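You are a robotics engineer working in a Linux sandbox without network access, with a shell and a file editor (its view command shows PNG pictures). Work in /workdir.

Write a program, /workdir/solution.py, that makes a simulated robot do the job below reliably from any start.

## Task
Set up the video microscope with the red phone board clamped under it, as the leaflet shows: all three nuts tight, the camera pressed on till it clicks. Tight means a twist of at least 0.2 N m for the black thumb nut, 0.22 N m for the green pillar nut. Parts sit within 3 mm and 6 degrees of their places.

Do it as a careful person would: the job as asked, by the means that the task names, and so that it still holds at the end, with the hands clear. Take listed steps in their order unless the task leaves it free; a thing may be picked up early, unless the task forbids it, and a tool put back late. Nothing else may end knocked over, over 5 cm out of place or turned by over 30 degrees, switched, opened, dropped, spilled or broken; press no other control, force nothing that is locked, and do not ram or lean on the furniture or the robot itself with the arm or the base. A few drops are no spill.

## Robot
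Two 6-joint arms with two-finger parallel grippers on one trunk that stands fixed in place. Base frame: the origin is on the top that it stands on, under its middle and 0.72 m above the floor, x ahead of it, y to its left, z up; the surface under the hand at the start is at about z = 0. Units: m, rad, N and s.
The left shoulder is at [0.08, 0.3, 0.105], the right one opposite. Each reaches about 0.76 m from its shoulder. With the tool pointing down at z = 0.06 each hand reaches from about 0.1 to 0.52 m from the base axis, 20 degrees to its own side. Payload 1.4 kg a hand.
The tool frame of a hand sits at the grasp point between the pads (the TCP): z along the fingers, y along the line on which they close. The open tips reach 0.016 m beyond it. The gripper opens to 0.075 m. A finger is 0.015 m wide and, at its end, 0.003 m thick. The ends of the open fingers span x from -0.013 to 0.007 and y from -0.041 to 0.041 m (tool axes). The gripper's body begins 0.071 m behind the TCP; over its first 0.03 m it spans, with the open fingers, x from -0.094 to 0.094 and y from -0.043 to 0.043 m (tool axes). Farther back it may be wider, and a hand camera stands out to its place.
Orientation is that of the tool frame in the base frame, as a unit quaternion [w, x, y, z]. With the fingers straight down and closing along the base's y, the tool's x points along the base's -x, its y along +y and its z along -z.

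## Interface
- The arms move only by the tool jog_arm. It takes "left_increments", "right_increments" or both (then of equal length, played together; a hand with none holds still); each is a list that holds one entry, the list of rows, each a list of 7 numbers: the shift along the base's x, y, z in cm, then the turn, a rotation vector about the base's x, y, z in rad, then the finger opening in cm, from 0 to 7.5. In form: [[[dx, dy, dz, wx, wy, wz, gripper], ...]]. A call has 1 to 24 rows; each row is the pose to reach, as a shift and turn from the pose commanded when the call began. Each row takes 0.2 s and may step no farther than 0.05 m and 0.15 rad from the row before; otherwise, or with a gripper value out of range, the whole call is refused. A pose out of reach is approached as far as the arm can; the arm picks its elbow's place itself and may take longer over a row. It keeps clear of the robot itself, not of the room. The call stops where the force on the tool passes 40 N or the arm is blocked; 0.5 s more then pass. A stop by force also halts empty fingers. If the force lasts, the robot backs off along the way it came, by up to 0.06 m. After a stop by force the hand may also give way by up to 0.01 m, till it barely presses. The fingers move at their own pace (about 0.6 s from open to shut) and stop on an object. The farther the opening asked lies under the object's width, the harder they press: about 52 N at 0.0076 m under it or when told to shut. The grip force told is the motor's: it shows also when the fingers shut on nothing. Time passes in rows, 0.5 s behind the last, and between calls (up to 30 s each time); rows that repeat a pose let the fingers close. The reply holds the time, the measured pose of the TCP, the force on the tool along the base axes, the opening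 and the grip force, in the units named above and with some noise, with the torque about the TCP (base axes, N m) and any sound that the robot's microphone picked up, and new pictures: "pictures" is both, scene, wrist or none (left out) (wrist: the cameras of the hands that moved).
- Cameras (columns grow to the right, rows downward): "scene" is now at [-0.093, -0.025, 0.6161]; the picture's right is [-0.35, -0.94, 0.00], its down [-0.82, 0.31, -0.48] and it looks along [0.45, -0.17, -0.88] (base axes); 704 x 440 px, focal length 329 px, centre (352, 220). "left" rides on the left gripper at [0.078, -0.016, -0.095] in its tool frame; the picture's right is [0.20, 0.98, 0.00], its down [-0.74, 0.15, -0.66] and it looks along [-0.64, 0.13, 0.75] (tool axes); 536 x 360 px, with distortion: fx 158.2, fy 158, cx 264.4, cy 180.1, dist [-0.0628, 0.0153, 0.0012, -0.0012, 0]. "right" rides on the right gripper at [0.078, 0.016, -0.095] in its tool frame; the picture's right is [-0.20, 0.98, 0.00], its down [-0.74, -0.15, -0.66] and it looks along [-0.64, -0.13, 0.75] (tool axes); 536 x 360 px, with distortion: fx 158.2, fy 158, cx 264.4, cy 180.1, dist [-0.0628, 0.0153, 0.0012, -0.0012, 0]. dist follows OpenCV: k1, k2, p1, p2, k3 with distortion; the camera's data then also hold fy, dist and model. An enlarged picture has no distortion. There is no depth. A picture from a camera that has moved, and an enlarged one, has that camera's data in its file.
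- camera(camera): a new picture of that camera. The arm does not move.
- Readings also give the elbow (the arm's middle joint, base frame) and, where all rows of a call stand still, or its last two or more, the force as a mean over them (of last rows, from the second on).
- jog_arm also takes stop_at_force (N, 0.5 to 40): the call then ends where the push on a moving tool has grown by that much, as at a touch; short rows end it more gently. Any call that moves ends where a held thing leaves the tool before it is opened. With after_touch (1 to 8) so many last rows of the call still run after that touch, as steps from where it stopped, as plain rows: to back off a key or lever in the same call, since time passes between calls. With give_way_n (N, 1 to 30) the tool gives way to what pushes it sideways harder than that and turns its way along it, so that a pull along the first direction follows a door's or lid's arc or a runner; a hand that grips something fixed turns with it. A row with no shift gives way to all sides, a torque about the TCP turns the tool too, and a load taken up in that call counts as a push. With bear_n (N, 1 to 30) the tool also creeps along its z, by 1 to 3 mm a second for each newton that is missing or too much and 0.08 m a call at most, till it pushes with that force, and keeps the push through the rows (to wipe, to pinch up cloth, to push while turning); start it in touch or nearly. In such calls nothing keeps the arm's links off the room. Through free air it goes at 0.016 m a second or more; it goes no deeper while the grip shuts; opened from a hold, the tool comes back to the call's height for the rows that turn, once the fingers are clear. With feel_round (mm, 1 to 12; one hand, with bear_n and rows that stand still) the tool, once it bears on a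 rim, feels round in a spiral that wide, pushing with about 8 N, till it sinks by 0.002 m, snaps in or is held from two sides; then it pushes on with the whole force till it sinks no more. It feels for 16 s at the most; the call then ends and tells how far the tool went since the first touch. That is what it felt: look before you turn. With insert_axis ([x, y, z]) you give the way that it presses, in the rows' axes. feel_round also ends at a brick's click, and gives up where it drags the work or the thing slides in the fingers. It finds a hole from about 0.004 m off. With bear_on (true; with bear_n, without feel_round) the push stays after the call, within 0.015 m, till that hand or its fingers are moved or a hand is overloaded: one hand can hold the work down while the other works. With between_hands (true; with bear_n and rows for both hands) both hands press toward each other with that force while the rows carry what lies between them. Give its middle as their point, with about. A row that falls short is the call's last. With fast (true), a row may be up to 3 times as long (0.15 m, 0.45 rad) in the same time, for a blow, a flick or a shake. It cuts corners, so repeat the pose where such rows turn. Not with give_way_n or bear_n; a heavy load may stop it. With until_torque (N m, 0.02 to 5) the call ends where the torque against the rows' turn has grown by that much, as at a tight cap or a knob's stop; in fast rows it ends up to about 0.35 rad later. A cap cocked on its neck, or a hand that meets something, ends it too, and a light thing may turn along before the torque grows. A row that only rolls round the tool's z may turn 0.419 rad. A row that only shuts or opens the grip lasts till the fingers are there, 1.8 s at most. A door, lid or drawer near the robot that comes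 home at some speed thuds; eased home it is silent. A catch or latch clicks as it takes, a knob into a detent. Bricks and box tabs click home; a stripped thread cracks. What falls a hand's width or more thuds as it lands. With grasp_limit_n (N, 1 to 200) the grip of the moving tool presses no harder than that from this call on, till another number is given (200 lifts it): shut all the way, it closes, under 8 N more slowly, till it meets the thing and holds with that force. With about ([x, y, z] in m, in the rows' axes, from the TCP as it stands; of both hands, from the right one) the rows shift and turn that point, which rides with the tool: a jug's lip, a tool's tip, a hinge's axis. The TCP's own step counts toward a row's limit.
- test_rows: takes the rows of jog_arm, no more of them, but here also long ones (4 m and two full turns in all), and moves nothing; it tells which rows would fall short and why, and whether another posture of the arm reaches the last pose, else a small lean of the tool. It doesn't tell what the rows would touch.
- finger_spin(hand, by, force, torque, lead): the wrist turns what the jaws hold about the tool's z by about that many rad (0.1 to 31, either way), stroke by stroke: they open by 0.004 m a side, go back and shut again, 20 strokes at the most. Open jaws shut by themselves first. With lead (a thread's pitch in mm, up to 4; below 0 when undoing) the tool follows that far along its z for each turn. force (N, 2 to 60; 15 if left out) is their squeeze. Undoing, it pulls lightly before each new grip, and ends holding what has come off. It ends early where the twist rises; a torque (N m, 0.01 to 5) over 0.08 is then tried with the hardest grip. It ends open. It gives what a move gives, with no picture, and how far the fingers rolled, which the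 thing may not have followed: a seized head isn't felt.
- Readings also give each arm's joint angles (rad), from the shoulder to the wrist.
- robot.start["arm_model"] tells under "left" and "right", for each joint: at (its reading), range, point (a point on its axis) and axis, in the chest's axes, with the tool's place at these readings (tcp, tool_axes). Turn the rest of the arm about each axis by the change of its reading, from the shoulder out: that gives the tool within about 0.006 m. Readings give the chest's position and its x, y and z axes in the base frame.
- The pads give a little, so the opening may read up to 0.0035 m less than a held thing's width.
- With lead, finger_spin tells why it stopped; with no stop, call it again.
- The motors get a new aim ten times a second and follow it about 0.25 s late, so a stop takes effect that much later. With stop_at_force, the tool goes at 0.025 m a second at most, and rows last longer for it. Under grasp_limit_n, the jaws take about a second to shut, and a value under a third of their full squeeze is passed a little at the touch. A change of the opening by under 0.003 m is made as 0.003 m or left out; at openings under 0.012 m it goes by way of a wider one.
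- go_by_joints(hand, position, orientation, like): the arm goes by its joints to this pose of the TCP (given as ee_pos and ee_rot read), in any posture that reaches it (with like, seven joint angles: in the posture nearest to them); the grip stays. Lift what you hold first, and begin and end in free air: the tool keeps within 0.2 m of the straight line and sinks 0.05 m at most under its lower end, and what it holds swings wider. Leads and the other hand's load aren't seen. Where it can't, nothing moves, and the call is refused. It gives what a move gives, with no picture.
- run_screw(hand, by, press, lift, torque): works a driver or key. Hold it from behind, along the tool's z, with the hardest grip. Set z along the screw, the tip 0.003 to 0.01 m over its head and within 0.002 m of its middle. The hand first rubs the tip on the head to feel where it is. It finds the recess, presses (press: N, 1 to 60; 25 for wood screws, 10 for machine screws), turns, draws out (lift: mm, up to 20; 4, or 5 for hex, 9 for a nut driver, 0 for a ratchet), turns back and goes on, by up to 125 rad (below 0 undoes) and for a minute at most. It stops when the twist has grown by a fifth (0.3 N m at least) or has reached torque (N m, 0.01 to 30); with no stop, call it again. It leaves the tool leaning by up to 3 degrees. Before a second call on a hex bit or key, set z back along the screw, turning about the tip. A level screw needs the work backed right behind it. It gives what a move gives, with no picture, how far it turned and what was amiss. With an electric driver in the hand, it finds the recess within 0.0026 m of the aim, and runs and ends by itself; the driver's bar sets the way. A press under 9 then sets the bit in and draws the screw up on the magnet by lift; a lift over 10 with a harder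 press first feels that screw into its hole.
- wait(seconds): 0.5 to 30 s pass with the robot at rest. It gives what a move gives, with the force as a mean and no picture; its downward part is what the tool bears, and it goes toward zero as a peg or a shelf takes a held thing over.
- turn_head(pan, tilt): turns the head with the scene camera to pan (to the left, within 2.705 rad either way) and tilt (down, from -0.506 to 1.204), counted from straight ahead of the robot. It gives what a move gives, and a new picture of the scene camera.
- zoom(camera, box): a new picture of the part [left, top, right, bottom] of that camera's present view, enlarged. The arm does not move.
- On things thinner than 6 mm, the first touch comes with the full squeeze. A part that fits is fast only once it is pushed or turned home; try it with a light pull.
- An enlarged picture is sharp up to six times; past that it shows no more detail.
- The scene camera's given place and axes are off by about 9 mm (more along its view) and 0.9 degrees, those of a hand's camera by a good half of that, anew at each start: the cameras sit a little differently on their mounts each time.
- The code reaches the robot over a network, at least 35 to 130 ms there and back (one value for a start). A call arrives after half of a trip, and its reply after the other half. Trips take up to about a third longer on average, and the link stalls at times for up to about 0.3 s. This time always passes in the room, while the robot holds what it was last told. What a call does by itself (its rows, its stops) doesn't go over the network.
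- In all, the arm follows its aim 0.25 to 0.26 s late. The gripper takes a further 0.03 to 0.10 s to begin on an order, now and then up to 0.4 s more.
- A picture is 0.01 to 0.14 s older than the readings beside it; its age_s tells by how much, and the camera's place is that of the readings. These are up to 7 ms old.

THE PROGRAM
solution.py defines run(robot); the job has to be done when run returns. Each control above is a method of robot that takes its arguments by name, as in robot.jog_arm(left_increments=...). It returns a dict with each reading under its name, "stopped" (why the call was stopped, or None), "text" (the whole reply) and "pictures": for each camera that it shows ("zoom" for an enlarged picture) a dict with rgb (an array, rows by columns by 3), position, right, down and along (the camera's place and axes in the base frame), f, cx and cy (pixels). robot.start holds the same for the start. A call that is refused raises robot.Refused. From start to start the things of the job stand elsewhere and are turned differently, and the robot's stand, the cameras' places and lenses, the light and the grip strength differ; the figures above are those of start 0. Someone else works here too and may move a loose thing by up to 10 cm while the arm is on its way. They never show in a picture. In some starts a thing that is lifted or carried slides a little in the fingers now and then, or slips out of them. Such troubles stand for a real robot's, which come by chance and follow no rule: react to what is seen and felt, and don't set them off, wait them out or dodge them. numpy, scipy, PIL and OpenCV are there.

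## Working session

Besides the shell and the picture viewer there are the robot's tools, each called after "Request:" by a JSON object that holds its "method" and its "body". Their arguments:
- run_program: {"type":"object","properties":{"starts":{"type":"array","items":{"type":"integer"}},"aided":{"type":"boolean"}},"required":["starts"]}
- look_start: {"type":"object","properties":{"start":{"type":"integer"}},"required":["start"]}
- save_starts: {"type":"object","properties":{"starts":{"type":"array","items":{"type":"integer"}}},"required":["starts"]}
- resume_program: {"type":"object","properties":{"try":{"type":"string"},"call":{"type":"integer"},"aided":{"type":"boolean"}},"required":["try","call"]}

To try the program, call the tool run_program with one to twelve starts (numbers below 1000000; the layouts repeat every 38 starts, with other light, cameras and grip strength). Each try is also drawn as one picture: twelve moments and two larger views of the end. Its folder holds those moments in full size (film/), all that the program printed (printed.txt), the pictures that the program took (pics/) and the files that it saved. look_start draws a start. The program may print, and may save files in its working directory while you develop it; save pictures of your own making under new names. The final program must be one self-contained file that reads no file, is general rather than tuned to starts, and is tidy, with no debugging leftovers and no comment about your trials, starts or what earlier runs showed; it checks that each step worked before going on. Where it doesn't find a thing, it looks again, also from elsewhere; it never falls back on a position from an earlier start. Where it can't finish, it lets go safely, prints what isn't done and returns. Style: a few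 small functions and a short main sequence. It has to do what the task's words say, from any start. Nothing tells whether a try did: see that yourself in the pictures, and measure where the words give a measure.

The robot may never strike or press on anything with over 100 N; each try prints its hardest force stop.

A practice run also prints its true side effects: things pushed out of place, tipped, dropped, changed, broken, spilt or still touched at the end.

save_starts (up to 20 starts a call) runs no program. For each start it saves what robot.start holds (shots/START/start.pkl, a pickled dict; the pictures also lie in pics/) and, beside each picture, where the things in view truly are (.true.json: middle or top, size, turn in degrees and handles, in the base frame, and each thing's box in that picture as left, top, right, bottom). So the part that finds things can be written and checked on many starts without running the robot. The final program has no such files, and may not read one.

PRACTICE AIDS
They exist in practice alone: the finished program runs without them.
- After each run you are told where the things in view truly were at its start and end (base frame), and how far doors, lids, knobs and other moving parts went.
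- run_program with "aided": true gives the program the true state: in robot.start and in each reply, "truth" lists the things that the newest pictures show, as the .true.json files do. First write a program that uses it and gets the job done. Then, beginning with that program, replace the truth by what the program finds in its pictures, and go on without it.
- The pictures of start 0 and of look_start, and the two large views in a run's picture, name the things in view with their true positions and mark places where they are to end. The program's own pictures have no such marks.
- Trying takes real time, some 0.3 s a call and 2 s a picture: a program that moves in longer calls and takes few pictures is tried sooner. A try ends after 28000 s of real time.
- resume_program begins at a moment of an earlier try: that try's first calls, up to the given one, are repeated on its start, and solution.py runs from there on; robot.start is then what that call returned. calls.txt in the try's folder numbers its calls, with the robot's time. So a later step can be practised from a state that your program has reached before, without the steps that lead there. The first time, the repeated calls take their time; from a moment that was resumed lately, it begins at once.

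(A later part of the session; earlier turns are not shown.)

```bash
cd /workdir && cat dev/src/80* dev/src/90*
```

```text
# ---------------------------------------------------------------- getting to know the bench

SURE, DOUBTFUL = 0.42, 0.2                        # merits of a sighting


def rise(arm):
    """Takes a hand from where it starts up and back over its own foot."""
    (x, y, _), path, T = arm.T[:3, 3], [], arm.T
    for height, tilt in ((135, 0.05), (175, 0.2), (220, 0.38), (290, 0.65)):
        start, T = T, pose((x, y, height), ry(PI - tilt))
        path += arm.along(T, start=start)
    arm.send(path)
    arm.swing(PARKED)


def mark(thing, surveys):
    for survey in surveys:
        survey.camera.recall(survey.view)
        survey.explain(thing.shape, thing.T)


def sight(bench, thing, survey):
    """The best fit of the thing in a wide view, with its merit and the way it lies."""
    survey.camera.recall(survey.view)
    finds = [(*survey.find(thing, lie, bench.scene(thing) + survey.bodies), lie, survey) for lie in thing.lies()]
    return max(finds, key=lambda find: find[0])


def sunk(bench, thing, T):
    """Whether the thing, at that pose, would be well inside another."""
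    shape, level = thing.shape, np.abs(T[2, :3]) < 0.7
    inner = np.concatenate([shape.middle + (shape.points - shape.middle) * np.where(level, share, 1) for share in (0.3, 0.8)])
    return any(other.distance(apply(inv(U) @ T, inner)).min() < -0.5 for other, U in bench.scene(thing))


def repose(bench, thing, T, lie, eye):
    """Where on its line of sight a thing rests that was seen at T, and the doubt about that."""
    way = (eye - T[:3, 3]) / (eye - T[:3, 3])[2]
    level = levelled(pose(way * (lie[2, 3] - T[2, 3])) @ T, lie)
    aslant = norm(gap(level, T)[3:]) > 0.1
    if not (thing.dropped and (aslant or sunk(bench, thing, level))):
        return level, ON_TABLE
    T = pose(-way * apply(T, thing.shape.corners)[:, 2].min()) @ T if aslant else level
    while sunk(bench, thing, T):
        T = pose(way / 2) @ T
    return T, spread((25, 25, 1.5), (0.05, 0.05, 0.2))


def adopt(bench, thing, fit, lie, survey):
    """Takes the thing to be where the fit says; if it is new, it and its holder are entered in the first surveys."""
    survey.camera.recall(survey.view)
    thing.put(None, *repose(bench, thing, fit.T, lie, survey.view.T[:3, 3]))
    thing.found = bench.learn(survey.camera, thing, fit)
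    if not thing.mapped:
        for other in bench.surveys:
            other.camera.recall(other.view)
            if other is not survey and survey in bench.surveys:
                bench.see(other.view, other.camera, thing, least=0.6)
        thing.mapped = True
        mark(thing, bench.surveys)
        if thing.rest:
            holder = bench.add(Thing(bench.belief, 'holder', HOLDER if thing.shape is MONITOR else BLOCK, 2))
            holder.put(thing, lifted(thing.T, -thing.rest), spread(0.5, 0.005))
            holder.attach(None)
            holder.found = True
            mark(holder, bench.surveys)


def survey_table(bench):
    """Looks for the stand and all parts, the coloured and the large ones first, and maps what else stands about."""
    bench.surveys = [Survey(bench.head, bench.head.mosaic(pan, TABLE_GRID), bench.robot_bodies()) for pan in (0.5, -0.6)]
    for thing in sorted(bench.things, key=lambda t: (t is not bench.stand, np.ptp(t.shape.solids[0].colour) < 60, -t.shape.radius)):
        merit, *find = max((sight(bench, thing, survey) for survey in bench.surveys), key=lambda find: find[0])
        if merit > SURE:
            adopt(bench, thing, *find)
    bench.clutter = Clutter(bench.surveys)


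def see_fingers(bench, arm):
    """Learns how the hand's camera sits from a picture of the fingers."""
    jaws = bench.jaws
    jaws.shape = fingers(round(arm.width, 1))
    jaws.put(arm, arm.T, spread(0.1, 0.001))
    return bench.see(arm.camera.zoom(jaws.corners[jaws.shape.corners[:, 2] > -50]), arm.camera, jaws, least=0.35, others=[])


def outlooks(bench, arm, point, cost=norm, beside=(PARKED,)):
    """Joint angles, all in free air, at which the hand's camera has the point before it, sorted by a cost of the way from there to the camera."""
    choices = []
    for q in bench.chance.uniform((-1.7, -0.7, 0.6, -0.2, -0.9, -1.2), (1.7, 1.0, 2.2, 1.4, 0.9, 1.2), (12000, 6)):
        T = fk(arm.hand, q)
        eye = T @ arm.camera.local
        x, y, z = apply(inv(eye), point)
        if 110 < T[2, 3] < 260 + 0.7 * point[2] and T[2, 2] < -0.4 and abs(x) < 0.7 * z and abs(y) < 0.45 * z and arm.nimble(q):
            choices.append((cost(eye[:3, 3] - point), q))
    choices = (q for _, q in sorted(choices, key=lambda choice: choice[0]))
    return list(islice((q for q in choices if bench.clearance(arm, [q], WIDE_OPEN, beside=beside)[0] > 36), 40))


def calibrate(bench):
    """Learns where the hands and cameras truly are, from unlike views of the stand and of the fingers."""
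    bench.look(bench.head, [bench.stand])
    for arm in bench.arms:
        see_fingers(bench, arm)
        choices, visited = outlooks(bench, arm, bench.stand.middle), []
        for _ in choices[:4]:
            visited.append(max(choices, key=lambda q: min((norm(q - other) for other in visited), default=0)))
            bench.travel(arm, visited[-1])
            bench.look(arm.camera, [bench.stand])
            see_fingers(bench, arm)
    bench.clutter = Clutter(bench.surveys)


def peer(bench, interest):
    """A hand's view of the patch of table that is of most interest; what it shows is of no more interest after."""
    near = np.linalg.norm(TABLE_GRID[interest > 0, None] - TABLE_GRID[interest > 0], axis=2) < 70
    rows = np.flatnonzero(interest)[near[np.argmax(near @ interest[interest > 0])]]
    points, options = TABLE_GRID[rows] + 5 * UP, []
    for arm in bench.arms:
        for q in outlooks(bench, arm, points.mean(0)):
            shown = in_sight(arm, q, points, bench.scene() + arm.bodies(q)[:1])
            options.append((shown @ interest[rows] / (300 + norm(fk(arm.hand, q)[:3, 3] - points.mean(0))), arm, q, shown))
    interest[rows] /= 2
    if options:
        _, arm, q, shown = max(options, key=lambda option: option[0])
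        interest[rows[shown]] = 0
        bench.travel(arm, q, WIDE_OPEN)
        yield Survey(arm.camera, arm.camera.zoom(points, 50), bench.robot_bodies())


def wide_views(bench, place, interest):
    """Ever more views of the table: round that place, then all over, then into the places that stay of interest."""
    head, way = bench.head, place - bench.head.T[:3, 3]
    near = TABLE_GRID[np.linalg.norm((TABLE_GRID - place)[:, :2], axis=1) < 150]
    for arm in bench.arms:
        if len(near) and arm.T[2, 3] < 300:
            yield Survey(arm.camera, arm.camera.zoom(near), bench.robot_bodies())
        bench.park(arm)
    for pan, points in ((math.atan2(way[1], way[0]), near), (0.7, TABLE_GRID), (-0.8, TABLE_GRID)):
        yield Survey(head, head.mosaic(pan, points), bench.robot_bodies())
    for _ in range(10):
        if interest.any():
            yield from peer(bench, interest)


def clues(thing, survey, merit, fit):
    """How much each point of the table is worth a closer look: where the thing may show, or something else of its size does."""
    places, areas = survey.blots()
    hints = [(place, math.exp(-math.log(area / thing.shape.radius ** 2 / 1.7) ** 2)) for place, area in zip(places, areas)]
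    hints += [(apply(fit.T, thing.shape.middle), 4 * merit)] if merit > DOUBTFUL else []
    return np.max([weight * (np.linalg.norm((TABLE_GRID - place)[:, :2], axis=1) < 30) for place, weight in hints + [(0, 0)]], 0)


def search(bench, thing):
    """Searches for a thing that was hidden, moved or dropped. What is hidden or doubtful gets a closer look."""
    place = thing.middle if thing.mapped else np.mean([other.middle for other in bench.things if other.found] or TABLE_GRID, 0)
    nearness = 1 / (1 + (np.linalg.norm((TABLE_GRID - place)[:, :2], axis=1) / (120 if thing.mapped else 400)) ** 2)
    nearness *= (bench.clutter.distance(TABLE_GRID + 100 * UP) > 15) & (TABLE_GRID[:, 0] > 0)
    vacant = np.min([shape.distance(apply(inv(T), TABLE_GRID + 3 * UP)) for shape, T in bench.scene() + bench.robot_bodies()], 0) > 8
    interest, hinted = nearness * vacant, np.zeros(len(TABLE_GRID))
    for survey in wide_views(bench, place, interest):
        for other in bench.things:
            if other.found:
                mark(other, [survey])
        merit, fit, lie, _ = sight(bench, thing, survey)
        if merit > SURE:
            adopt(bench, thing, fit, lie, survey)
            bench.clutter = Clutter(bench.surveys)
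            return True
        if survey.camera is bench.head:
            pixels = survey.view.project(TABLE_GRID)
            hinted = np.maximum(hinted, 8 * nearness * clues(thing, survey, merit, fit))
            interest[:] = np.maximum(interest * (~survey.view.inside(pixels) | survey.lookup(survey.covered | survey.robot, pixels)), hinted)
    return False


def find_again(bench, thing):
    """Searches twice at the most, the second time as for a thing that has fallen."""
    for _ in range(2):
        if search(bench, thing):
            return
        if thing.mapped:
            thing.lose()
    raise Hopeless(f'the {thing.name} is not to be found')


# ---------------------------------------------------------------- the job

def deliver(bench, plan):
    """Brings the held part to its seat, fastens it and lets go."""
    part = plan.part
    if not (part.loose and part.engaged):
        lift(bench, plan)
        carry(bench, plan)
        if part.shape is BOARD:
            lay(bench, plan)
        else:
            enter(bench, plan)
            slide(bench, plan)
    if part.seat.twist:
        screw_down(plan)
    if part.seat.click:
        press_on(plan)
    let_go(plan, part.seat.host)
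    check(bench, plan)
    if part.shape in (CRADLE, BOARD):
        nudge(bench, plan)
    if not part.seated:
        raise Trouble(f'the {part.name} does not sit right')


def advance(bench, part):
    """Takes the part to its seat or, if it lies badly for that, it or another to a handier place."""
    for thing in (bench.stand, *bench.parts):
        if not thing.found and (thing.mapped or thing in (bench.stand, part) or part.shape is BRACKET):
            find_again(bench, thing)
    bench.plan = plan = choose(bench, part)
    fetch(bench, plan)
    if plan.stopover is None:
        deliver(bench, plan)
    else:
        lift(bench, plan)
        set_down(bench, plan)


def withdraw(bench, arm):
    """Raises an empty hand over the loose things, as far as there is room."""
    path, room = [], min(bench.clearance(arm, [arm.q], arm.width)[0], 10) - 1
    for rise in np.arange(10, 125 - arm.T[2, 3], 10):
        q = arm.solve(lifted(arm.aimed, rise))
        if q is None or bench.clearance(arm, [q], arm.width)[0] < room:
            break
        path.append(q)
    arm.send(path)


def recover(bench, plan):
    """Frees the hand after something went wrong."""
    part, arm = plan.part, plan.arm
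    if arm.held and part.engaged and plan.stopover is None:
        plan.drop = max(part.miss[2], 0)
        let_go(plan, part.seat.host)
        check(bench, plan)
    elif arm.held:
        lift(bench, plan)
        spots = [part.origin] if part.shape is BOARD else free_spots(bench, part)
        set_down(bench, min((setting_down(bench, [plan], T) for T in spots), key=lambda way: way.cost))
    else:
        if arm.width < plan.pinch.width + 6:
            arm.grip(plan.opening)
        if part.near_seat and plan.stopover is None:
            check(bench, plan)
        elif not part.found:
            withdraw(bench, arm)


def install(bench, part):
    """Brings one part to its seat, beginning anew whenever something goes wrong."""
    unfinished = None
    for _ in range(14):
        try:
            if unfinished:
                recover(bench, unfinished)
            bench.plan = unfinished = None
            if not part.seated:
                advance(bench, part)
        except Trouble as trouble:
            print(f'{trouble}; trying again')
            unfinished = bench.plan
            if unfinished:
                unfinished.part.failed.append(unfinished)
        if part.seated and not unfinished:
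            return
    raise Hopeless(f'the {part.name} could not be put in its place')


def finish(bench):
    """Lays down what is still held and takes both hands clear."""
    for arm in bench.arms:
        try:
            if arm.held:
                recover(bench, bench.plan)
            bench.park(arm)
        except Trouble as trouble:
            print(f'The {arm.hand} hand is not clear: {trouble}')


def run(robot):
    bench = Bench(robot)
    add_kit(bench)
    try:
        for arm in bench.arms:
            rise(arm)
        survey_table(bench)
        if not bench.stand.found:
            find_again(bench, bench.stand)
        calibrate(bench)
        for part in bench.parts:
            install(bench, part)
    except (Trouble, Hopeless) as trouble:
        print(f'Stopped: {trouble}. Not in place:', ', '.join(part.name for part in bench.parts if not part.seated))
    finish(bench)
```

```bash
cd /workdir && cat dev/src/85*
```

```text
# ---------------------------------------------------------------- picking and placing

THREAD = 6.5                                      # how high over its seat a nut meets the thread
STAND_DECK = 22.9                                 # just over the blocks of the clamps
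NUDGED, FALLEN = spread((12, 12, 0.3), (0.003, 0.003, 0.2)), spread((8, 8, 4), (0.1, 0.1, 0.2))


def in_hand(part, slide, across=0.4):
    """The doubt about a held part that may have slid that far between the fingers, mostly downward."""
    carry, down = lever(part.local[:3, 3]), np.r_[part.parent.T[2, :3] * (slide, 0, slide), 0, 0, 0]
    return carry @ (spread((across * slide, 0.1, across * slide), (0.004, 0.025 * slide, 0.004)) + np.outer(down, down)) @ carry.T


def over(part, goal, height):
    """The tool's pose that holds the part that high over its goal."""
    T = lifted(goal, height)
    return part.parent.eased(T @ inv(part.local), T[:3, 3]) if height > part.seat.snug + 4 else T @ inv(part.local)


def look_at_held(bench, part):
    """Looks how the part hangs in the fingers."""
    bench.look(part.parent.camera, [part], {part: in_hand(part, 8.0, 0.6)})


def take_hold(plan):
    """Shuts the fingers on the part. That centres it between them, and squares it up unless it jams on its edges."""
    part, arm = plan.part, plan.arm
    arm.grip(0, plan.pinch.squeeze)
    excess = arm.width + 1.5 - plan.pinch.width
    if not -3.5 < excess < 3.5 + 22 * abs(plan.skew):
        part.dropped = True
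        raise Trouble(f'the fingers did not shut on the {part.name}')
    x, _, z, _, pitch, _ = gap(pose(), inv(part.T @ plan.approach) @ arm.T)
    part.put(arm, arm.T @ inv((plan.approach if excess > 5 else plan.grasp) @ pose((x, 0, z), ry(pitch))), spread(0, 0))
    part.loosen(in_hand(part, 0.5, 1.2 + 15 * abs(plan.skew)) + spread(0, 0.1 * abs(plan.skew)))
    arm.held, arm.held_width, arm.clicked = part, arm.width, False


def make_sure(bench, plan):
    """Looks from the hand, or else from the head, whether the part still lies where the plan has it."""
    part, arm = plan.part, plan.arm
    part.loosen(spread((1, 1, 0), (0, 0, 0.02)))
    slack = {part: FALLEN if part.dropped else NUDGED}
    if hidden(bench, plan, arm.q, part.T):
        bench.look(bench.head, [part], slack)
    else:
        part.found = bool(bench.look(arm.camera, [part], {**slack, arm: SWAY}))
    if not part.found or norm(gap(part.origin @ plan.grasp, part.T @ plan.grasp)[:3]) > 12:
        raise Trouble(f'the {part.name} is not where it was')


def fetch(bench, plan):
    """Goes to the part, makes sure of it from close by, if need be over what is in the way, and takes hold of it."""
    part, arm = plan.part, plan.arm
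    part.local = part.local @ plan.pick_turn
    part.origin = part.T
    before = backed(part.T @ plan.approach, STANDOFF)
    higher = (arm.solve(lifted(before, rise)) for rise in range(20, 140, 20) if hidden(bench, plan, ik(arm.hand, before), part.T))
    for q in islice((q for q in higher if q is not None and not hidden(bench, plan, q, part.T) and bench.clearance(arm, [q], plan.opening)[0] > 5), 1):
        bench.travel(arm, q, plan.opening)
        make_sure(bench, plan)
    bench.travel(arm, ik(arm.hand, before), plan.opening)
    for distance in (14, 0):
        make_sure(bench, plan)
        if arm.settle(backed(part.T @ plan.approach, distance), np.array([1.5, 1.5, 0.8]) + distance) > 5 + distance:
            arm.line(backed(arm.T, STANDOFF - distance), 8.0)
            part.found = False
            raise Trouble(f'something is in the way at the {part.name}')
    part.origin = part.T
    take_hold(plan)


def lift(bench, plan):
    """Raises the held part clear of the table, or of its guide, and looks how it hangs."""
    part, arm = plan.part, plan.arm
    rise = part.seat.entry + 14 - part.miss[2] if part.near_seat else STANDOFF + part.origin[2, 3] - part.T[2, 3]
    while rise > 0 and arm.solve(lifted(arm.aimed, rise)) is None:
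        rise -= 2
    arm.line(lifted(arm.aimed, max(rise, 0)), 8.0)
    part.loosen(in_hand(part, 0.6))
    look_at_held(bench, part)
    bench.look(bench.head, [part], {arm: SWAY})


def attend(bench, plan):
    """Takes the idle hand to where its camera sees the held part and its seat from another side than the working one."""
    part, arm, idle = plan.part, plan.arm, plan.arm.other
    spot, work = part.seat.T[:3, 3] + UP * part.seat.entry, [plan.goal @ pose(R=rz(-k * plan.sweep / 3)) @ plan.grasp for k in range(4)]
    beside = [arm.q, *(ik(arm.hand, backed(lifted(T, plan.drop), back)) for T in work[:4 if plan.sweep else 1] for back in (0, STANDOFF))]
    side = unit((arm.camera.T[:3, 3] - spot)[:2])
    points = np.r_[apply(lifted(plan.goal, part.seat.entry + 6), part.shape.sketch), apply(plan.goal, part.shape.sketch)]
    bodies = bench.scene(part) + arm.bodies(arm.q)

    def cost(way):
        return abs(norm(way) - 240) / 200 + 2 * abs(unit(way)[2] - 0.5) + abs(unit(way[:2]) @ side) / 2

    choices = outlooks(bench, idle, spot, cost, [q for q in beside if q is not None])
    shown = [in_sight(idle, q, points, bodies + idle.bodies(q)[:1]).mean() - k / 200 for k, q in enumerate(choices)]
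    try:
        if choices:
            bench.swing(idle, choices[np.argmax(shown)])
    except Trouble:
        bench.park(idle)


def watch(bench, plan):
    """Looks at the held part and what it is to go on, from both hands and from the head."""
    part, arm, stand = plan.part, plan.arm, bench.stand
    stand.loosen(spread((0.1, 0.1, 0), (0, 0, 0.001)))
    seen = bench.look(arm.other.camera, [stand], {stand: NUDGED / 4, arm.other: SWAY}) + bench.look(bench.head, [stand], {stand: NUDGED / 4})
    if not (seen or bench.look(arm.camera, [stand])):
        stand.found = False
        raise Trouble('the stand is not where it was')
    spot = part.seat.T[:3, 3] + UP * part.seat.entry
    marks = [t for t in bench.things if t is stand or t.seated and t.shape.distance(apply(inv(t.T), spot[None]))[0] < 45]
    near = np.r_[part.corners, spot + np.array([(x, y, -min(spot[2] - 10, 45)) for x in (-20, 20) for y in (-20, 20)])]
    part.loosen(in_hand(part, 0.5))
    look_at_held(bench, part)
    bench.look_round(arm, [*marks, part], {arm: SWAY}, near)


def allow_for_slide(bench, plan):
    """Makes sure that the hand has room at the seat with the part as it now hangs."""
    actual = replace(plan, grasp=inv(plan.part.local))
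    if norm(gap(plan.grasp, actual.grasp) * (1, 1, 1, 50, 50, 50)) > 6:
        cost, plan.drop = seat_cost(bench, actual, plan.goal)
        if cost == np.inf:
            raise Trouble(f'the {plan.part.name} has slid too far in the fingers')


def carry(bench, plan):
    """Brings the held part close over its seat."""
    part, arm, entry = plan.part, plan.arm, plan.part.seat.entry
    allow_for_slide(bench, plan)
    stops = [ik(arm.hand, over(part, plan.goal, entry + rise)) for rise in (26, 20, 14, 8)]
    stops = [q for q in stops if q is not None and arm.nimble(q)]
    if not stops:
        raise Trouble(f'the {part.name} cannot be held over its place')
    bench.travel(arm, stops[0])
    attend(bench, plan)
    watch(bench, plan)
    allow_for_slide(bench, plan)
    arm.settle(over(part, plan.goal, entry + 6), 1.5)
    watch(bench, plan)


def wiggle(bench, plan, T, size, depth, hopping=False):
    """Rubs the held part round about the tool pose T, pressing lightly so that it drops into its guide, and lets it sink."""
    arm, axis, path = plan.arm, pose(apply(T, plan.part.local[:3, 3])), []
    way, twist = bench.chance.uniform(0, 2 * PI), (0.015 if size > 2 else 0.04) * (plan.part.symmetry < ROUND)
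    for k in range(18):
        reach = size * math.sin(1.26 * k) * (not hopping)
        shift = pose(reach * rz(way + 0.29 * k)[:, 0] - 1.5 * UP, rz(twist * math.sin(0.9 * k)))
        hop = hopping * size / 400 * bench.chance.choice((-1, 1), 6) * bench.chance.uniform(0.6, 1.3, 6)
        path.append(arm.pushing(axis @ shift @ inv(axis) @ T, axis[:3, 3], 0.7) + hop)
    arm.send(arm.along(T, 2.5) + path + arm.along(lifted(T, -depth), 1.6, start=lifted(T, -3)))


def resting_height(plan):
    """How high over its seat the part is when the hand can take it no lower."""
    part, seat = plan.part, plan.part.seat
    tips = apply(inv(part.local), fingers(round(plan.arm.width)).corners)[:, 2].min()
    return THREAD if seat.twist else 3.0 if seat.click else max(plan.drop, -tips)


def beside_stud(plan, attempt):
    """Feels whether a nut that has gone down hangs free instead of resting on its thread."""
    part, arm = plan.part, plan.arm
    arm.line(lifted(arm.T, -part.miss[2] - 2.5), 2.0)
    free = part.miss[2] < 2.3 - attempt / 3
    arm.relax()
    if free:
        arm.loosen(SWAY)
    return free


def enter(bench, plan):
    """Gets the part into its guide. Where it catches, it is raised and tried again close by."""
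    part, arm, level = plan.part, plan.arm, plan.part.seat.snug
    for attempt in range(20):
        goal = pose(0.6 * math.sqrt(attempt) * rz(2.4 * attempt)[:, 0]) @ plan.goal
        arm.glide(over(part, goal, level + 4))
        end = min(resting_height(plan), level)
        wiggle(bench, plan, over(part, goal, level), 4.0, min(7, level - end + 4), (attempt + (part.symmetry == ROUND)) % 2)
        down = part.miss[2] < max(level - 3.2, end + 1.5 + attempt / 20)
        if down and not (part.seat.twist and beside_stud(plan, attempt)):
            return
        arm.line(lifted(arm.T, level + 6 - part.miss[2]), 4.0)
        if part.seat.twist and part.miss[2] < level - 1.5:
            return arm.relax()
        if down or attempt % 3 == 1:
            watch(bench, plan)
    raise Trouble(f'the {part.name} does not go onto its guide')


def lay(bench, plan):
    """Holds a part that is too thin to feel its pocket just over it, and shifts it till it is seen to be in line."""
    part, arm = plan.part, plan.arm
    for attempt in range(5):
        arm.settle(over(part, plan.goal, max(resting_height(plan), 1.5) + 1.0), np.array([0.4, 0.4, 0.9]))
        watch(bench, plan)
        if np.abs(part.corners - apply(plan.goal, part.shape.corners))[:, :2].max() < 0.55 + attempt / 10:
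            return


def slide(bench, plan):
    """Follows the guide down. Where the part sticks, it is rocked and held more loosely."""
    part, arm, stuck = plan.part, plan.arm, 0
    while (way := part.miss[2] - resting_height(plan)) > 1.8 and stuck < 4:
        before = part.miss[2]
        arm.line(lifted(arm.T, -min(way + 3, 10)), 2.0)
        if before - part.miss[2] < min(way - 1.8, 4):
            stuck += 1
            if part.seat.let_go and part.symmetry > 1:
                arm.grip(0, 4)
            wiggle(bench, plan, arm.T, 1.0, 4)
    if way > max(part.seat.let_go - plan.drop, 4) or norm(part.miss[:2]) > 6:
        raise Trouble(f'the {part.name} does not go down')
    plan.drop = max(part.miss[2], 0) * bool(part.seat.let_go)


def screw_down(plan):
    """Turns a nut clockwise, stroke by stroke, till three strokes running have ended against its twist."""
    part, arm, goal, tight = plan.part, plan.arm, plan.goal, 0
    shares = np.linspace(0, 1, int(plan.sweep / 0.13) + 2)
    arc = [ik(arm.hand, lifted(goal, 0.5 - 2 * share) @ pose(R=rz(-plan.sweep * share)) @ plan.grasp) for share in shares]
    for _ in range(int(2.5 * THREAD * 2 * PI / plan.sweep)):
        arm.opening = plan.pinch.width + 9
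        reached = np.argmin([norm(q - arm.q) for q in arc])
        arm.send([arm.target, *joint_steps(arm.hand, arm.q, arc[reached], 10.0, 0.1)[1:-1], *arc[reached::-1]])
        arm.opening = 0
        try:
            arm.send([arm.target, *arc[1:]], until_torque=part.seat.twist + 0.1)
            tight = 0
        except Stopped as stop:
            tight = tight + 1 if 'torque' in str(stop) else 0
        part.put(arm, lifted(goal, THREAD / 2), spread(1.0, 0.01))
        if tight == 3:
            part.loose = False
            return
    raise Trouble(f'the {part.name} does not come tight')


def press_on(plan):
    """Pushes the part straight down, harder and harder, till it clicks."""
    part, arm = plan.part, plan.arm
    for force in range(4, 39, 2):
        T = over(part, plan.goal, part.miss[2])
        arm.send(joint_steps(arm.hand, arm.target, arm.pushing(T, part.middle, force), 8.0, 0.05)[1:])
        if arm.clicked:
            return
    raise Trouble(f'the {part.name} does not click')


def let_go(plan, host):
    """Opens the fingers and draws them back."""
    part, arm = plan.part, plan.arm
    arm.relax()
    arm.held = None
    part.attach(host)
    part.loose &= not (part.seat.click and arm.clicked)
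    arm.grip(plan.pinch.width + 8)
    arm.line(backed(arm.aimed, STANDOFF), 8.0)


def touchdown(bench, plan):
    """The tool's pose at which the part as it now hangs meets the table at its stopover, level if that can be done."""
    part, goal = plan.part, plan.stopover @ plan.seat_turn
    level = pick_cost(bench, replace(plan, grasp=inv(part.local), skew=0), goal, [part]) < np.inf
    tool = goal @ (inv(part.local) if level else plan.grasp)
    return lifted(tool, apply(goal, part.shape.corners)[:, 2].min() - apply(tool @ part.local, part.shape.corners)[:, 2].min())


def set_down(bench, plan):
    """Carries the held part to its stopover and leaves it there."""
    part, arm = plan.part, plan.arm
    bench.travel(arm, ik(arm.hand, lifted(touchdown(bench, plan), STANDOFF)))
    look_at_held(bench, part)
    tool = touchdown(bench, plan)
    arm.settle(lifted(tool, 6), 2.5)
    arm.line(lifted(tool, -4), 2.0)
    let_go(plan, None)
    part.put(None, levelled(part.T, plan.stopover @ plan.seat_turn), spread((2, 2, 0.1), (0.001, 0.001, 0.04)))
    part.rest = part.T[2, 3] * part.upright


def vantages(bench, arm, point):
    """Leaves the hand where it is, then takes it out of the way, then to other places from which it sees the point."""
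    yield
    bench.park(arm)
    yield
    for q in outlooks(bench, arm, point)[:9:4]:
        bench.travel(arm, q)
        yield


def check(bench, plan):
    """Looks whether the part sits on its seat, from elsewhere too if it does not show at once or seems to be off."""
    part, seat, arm, doubts = plan.part, plan.part.seat, plan.arm, 0
    astray = spread((2, 2, 1 + max(plan.drop / 2, min(seat.entry, 25) / 3)), 0.05)
    for _ in vantages(bench, arm, apply(seat.T, part.shape.middle)):
        part.put(seat.host, seat.T, spread((0.7, 0.7, 1.2), 0.02))
        part.found = part in bench.look_round(arm, [seat.host, part], {part: astray})
        doubts += part.found and not part.home
        if part.home or doubts == 2:
            break
    if not part.found:
        part.lose()
    part.loose |= bool(seat.twist) and not part.home
    part.seated = part.home and not part.loose


def pushers(bench, part, point, way):
    """Ways for fingertips to stand against that point of a seated flat part's edge, just over the blocks of the clamps.

    One finger of the open hand takes a long side; the nearly shut hand takes an end, astride the stud.
    """
    low, opening = STAND_DECK - part.seat.T[2, 3], 13 if way[1] else part.pinches[0].width + 9
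    for arm, side, tilt in product(bench.arms, (1, -1), TILTS[4:]):
        pinch = Pinch(opening, low, low + 2.5)
        tool = pinch.tool(side, tilt)
        pad = apply(tool, PAD)
        reach = (pad[pad[:, 2] < pinch.high] @ way).max() if way[1] else -opening / 2
        yield Plan(part, arm, pinch, pose(point - reach * way) @ tool, abs(tilt))


def push_edge(bench, part, point, way, distance):
    """Pushes a flat part that way, from that distance till that point of its edge is in its place."""
    def costed(plan):
        end = part.seat.T @ plan.grasp
        start = pose(-(distance + 4) * ahead) @ end
        return replace(plan, cost=plan.cost + strain(bench, plan.arm, [end, start, backed(start, STANDOFF)], plan.pinch.width, [part]))

    ahead = part.seat.T[:3, :3] @ way
    for plan in cheapest(map(costed, pushers(bench, part, point, way)))[:1]:
        arm, start = plan.arm, pose(-(distance + 4) * way) @ plan.grasp
        bench.travel(arm, ik(arm.hand, backed(part.seat.T @ start, STANDOFF)), plan.pinch.width)
        for height in (8, 0):
            bench.look(arm.camera, [bench.stand], {arm: SWAY})
            if arm.settle(lifted(part.seat.T @ start, height), np.array([1.5, 1.5, 0.7]) + height) > 5 + height:
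                arm.line(backed(arm.T, STANDOFF), 8.0)
                return arm
        for beyond in (2, 3.5, 5, 6.5):
            arm.line(part.seat.T @ pose(beyond * way) @ plan.grasp, 0.8)
            if gap(part.seat.T @ plan.grasp, arm.T)[:3] @ ahead > 0.8:
                break
        arm.line(lifted(part.seat.T @ start, 2), 3.0)
        arm.line(backed(arm.aimed, STANDOFF), 8.0)
        return arm


def nudge(bench, plan):
    """Pushes a flat part that rides on its guides in between them, each time where its edge stands out most."""
    part, (x, y, _) = plan.part, plan.part.shape.hi
    points = np.array([(0, y, 0), (0, -y, 0), *((side * x, along, 0) for side in (1, -1) for along in (0, 22, -22))])
    ways = -np.sign(points) * np.where(points[:, :1], (1, 0, 0), (0, 1, 0))
    for _ in range(6):
        out = dots(points - apply(inv(part.seat.T) @ part.T, points), ways) - np.abs(points[:, 1] * ways[:, 0]) / 100
        if part.seated or not part.found or out.max() > 9:
            return
        k = np.argmax(out + bench.chance.normal(0, 0.25, len(out)))
        check(bench, replace(plan, arm=push_edge(bench, part, points[k], ways[k], max(out[k], 0)) or plan.arm))
```

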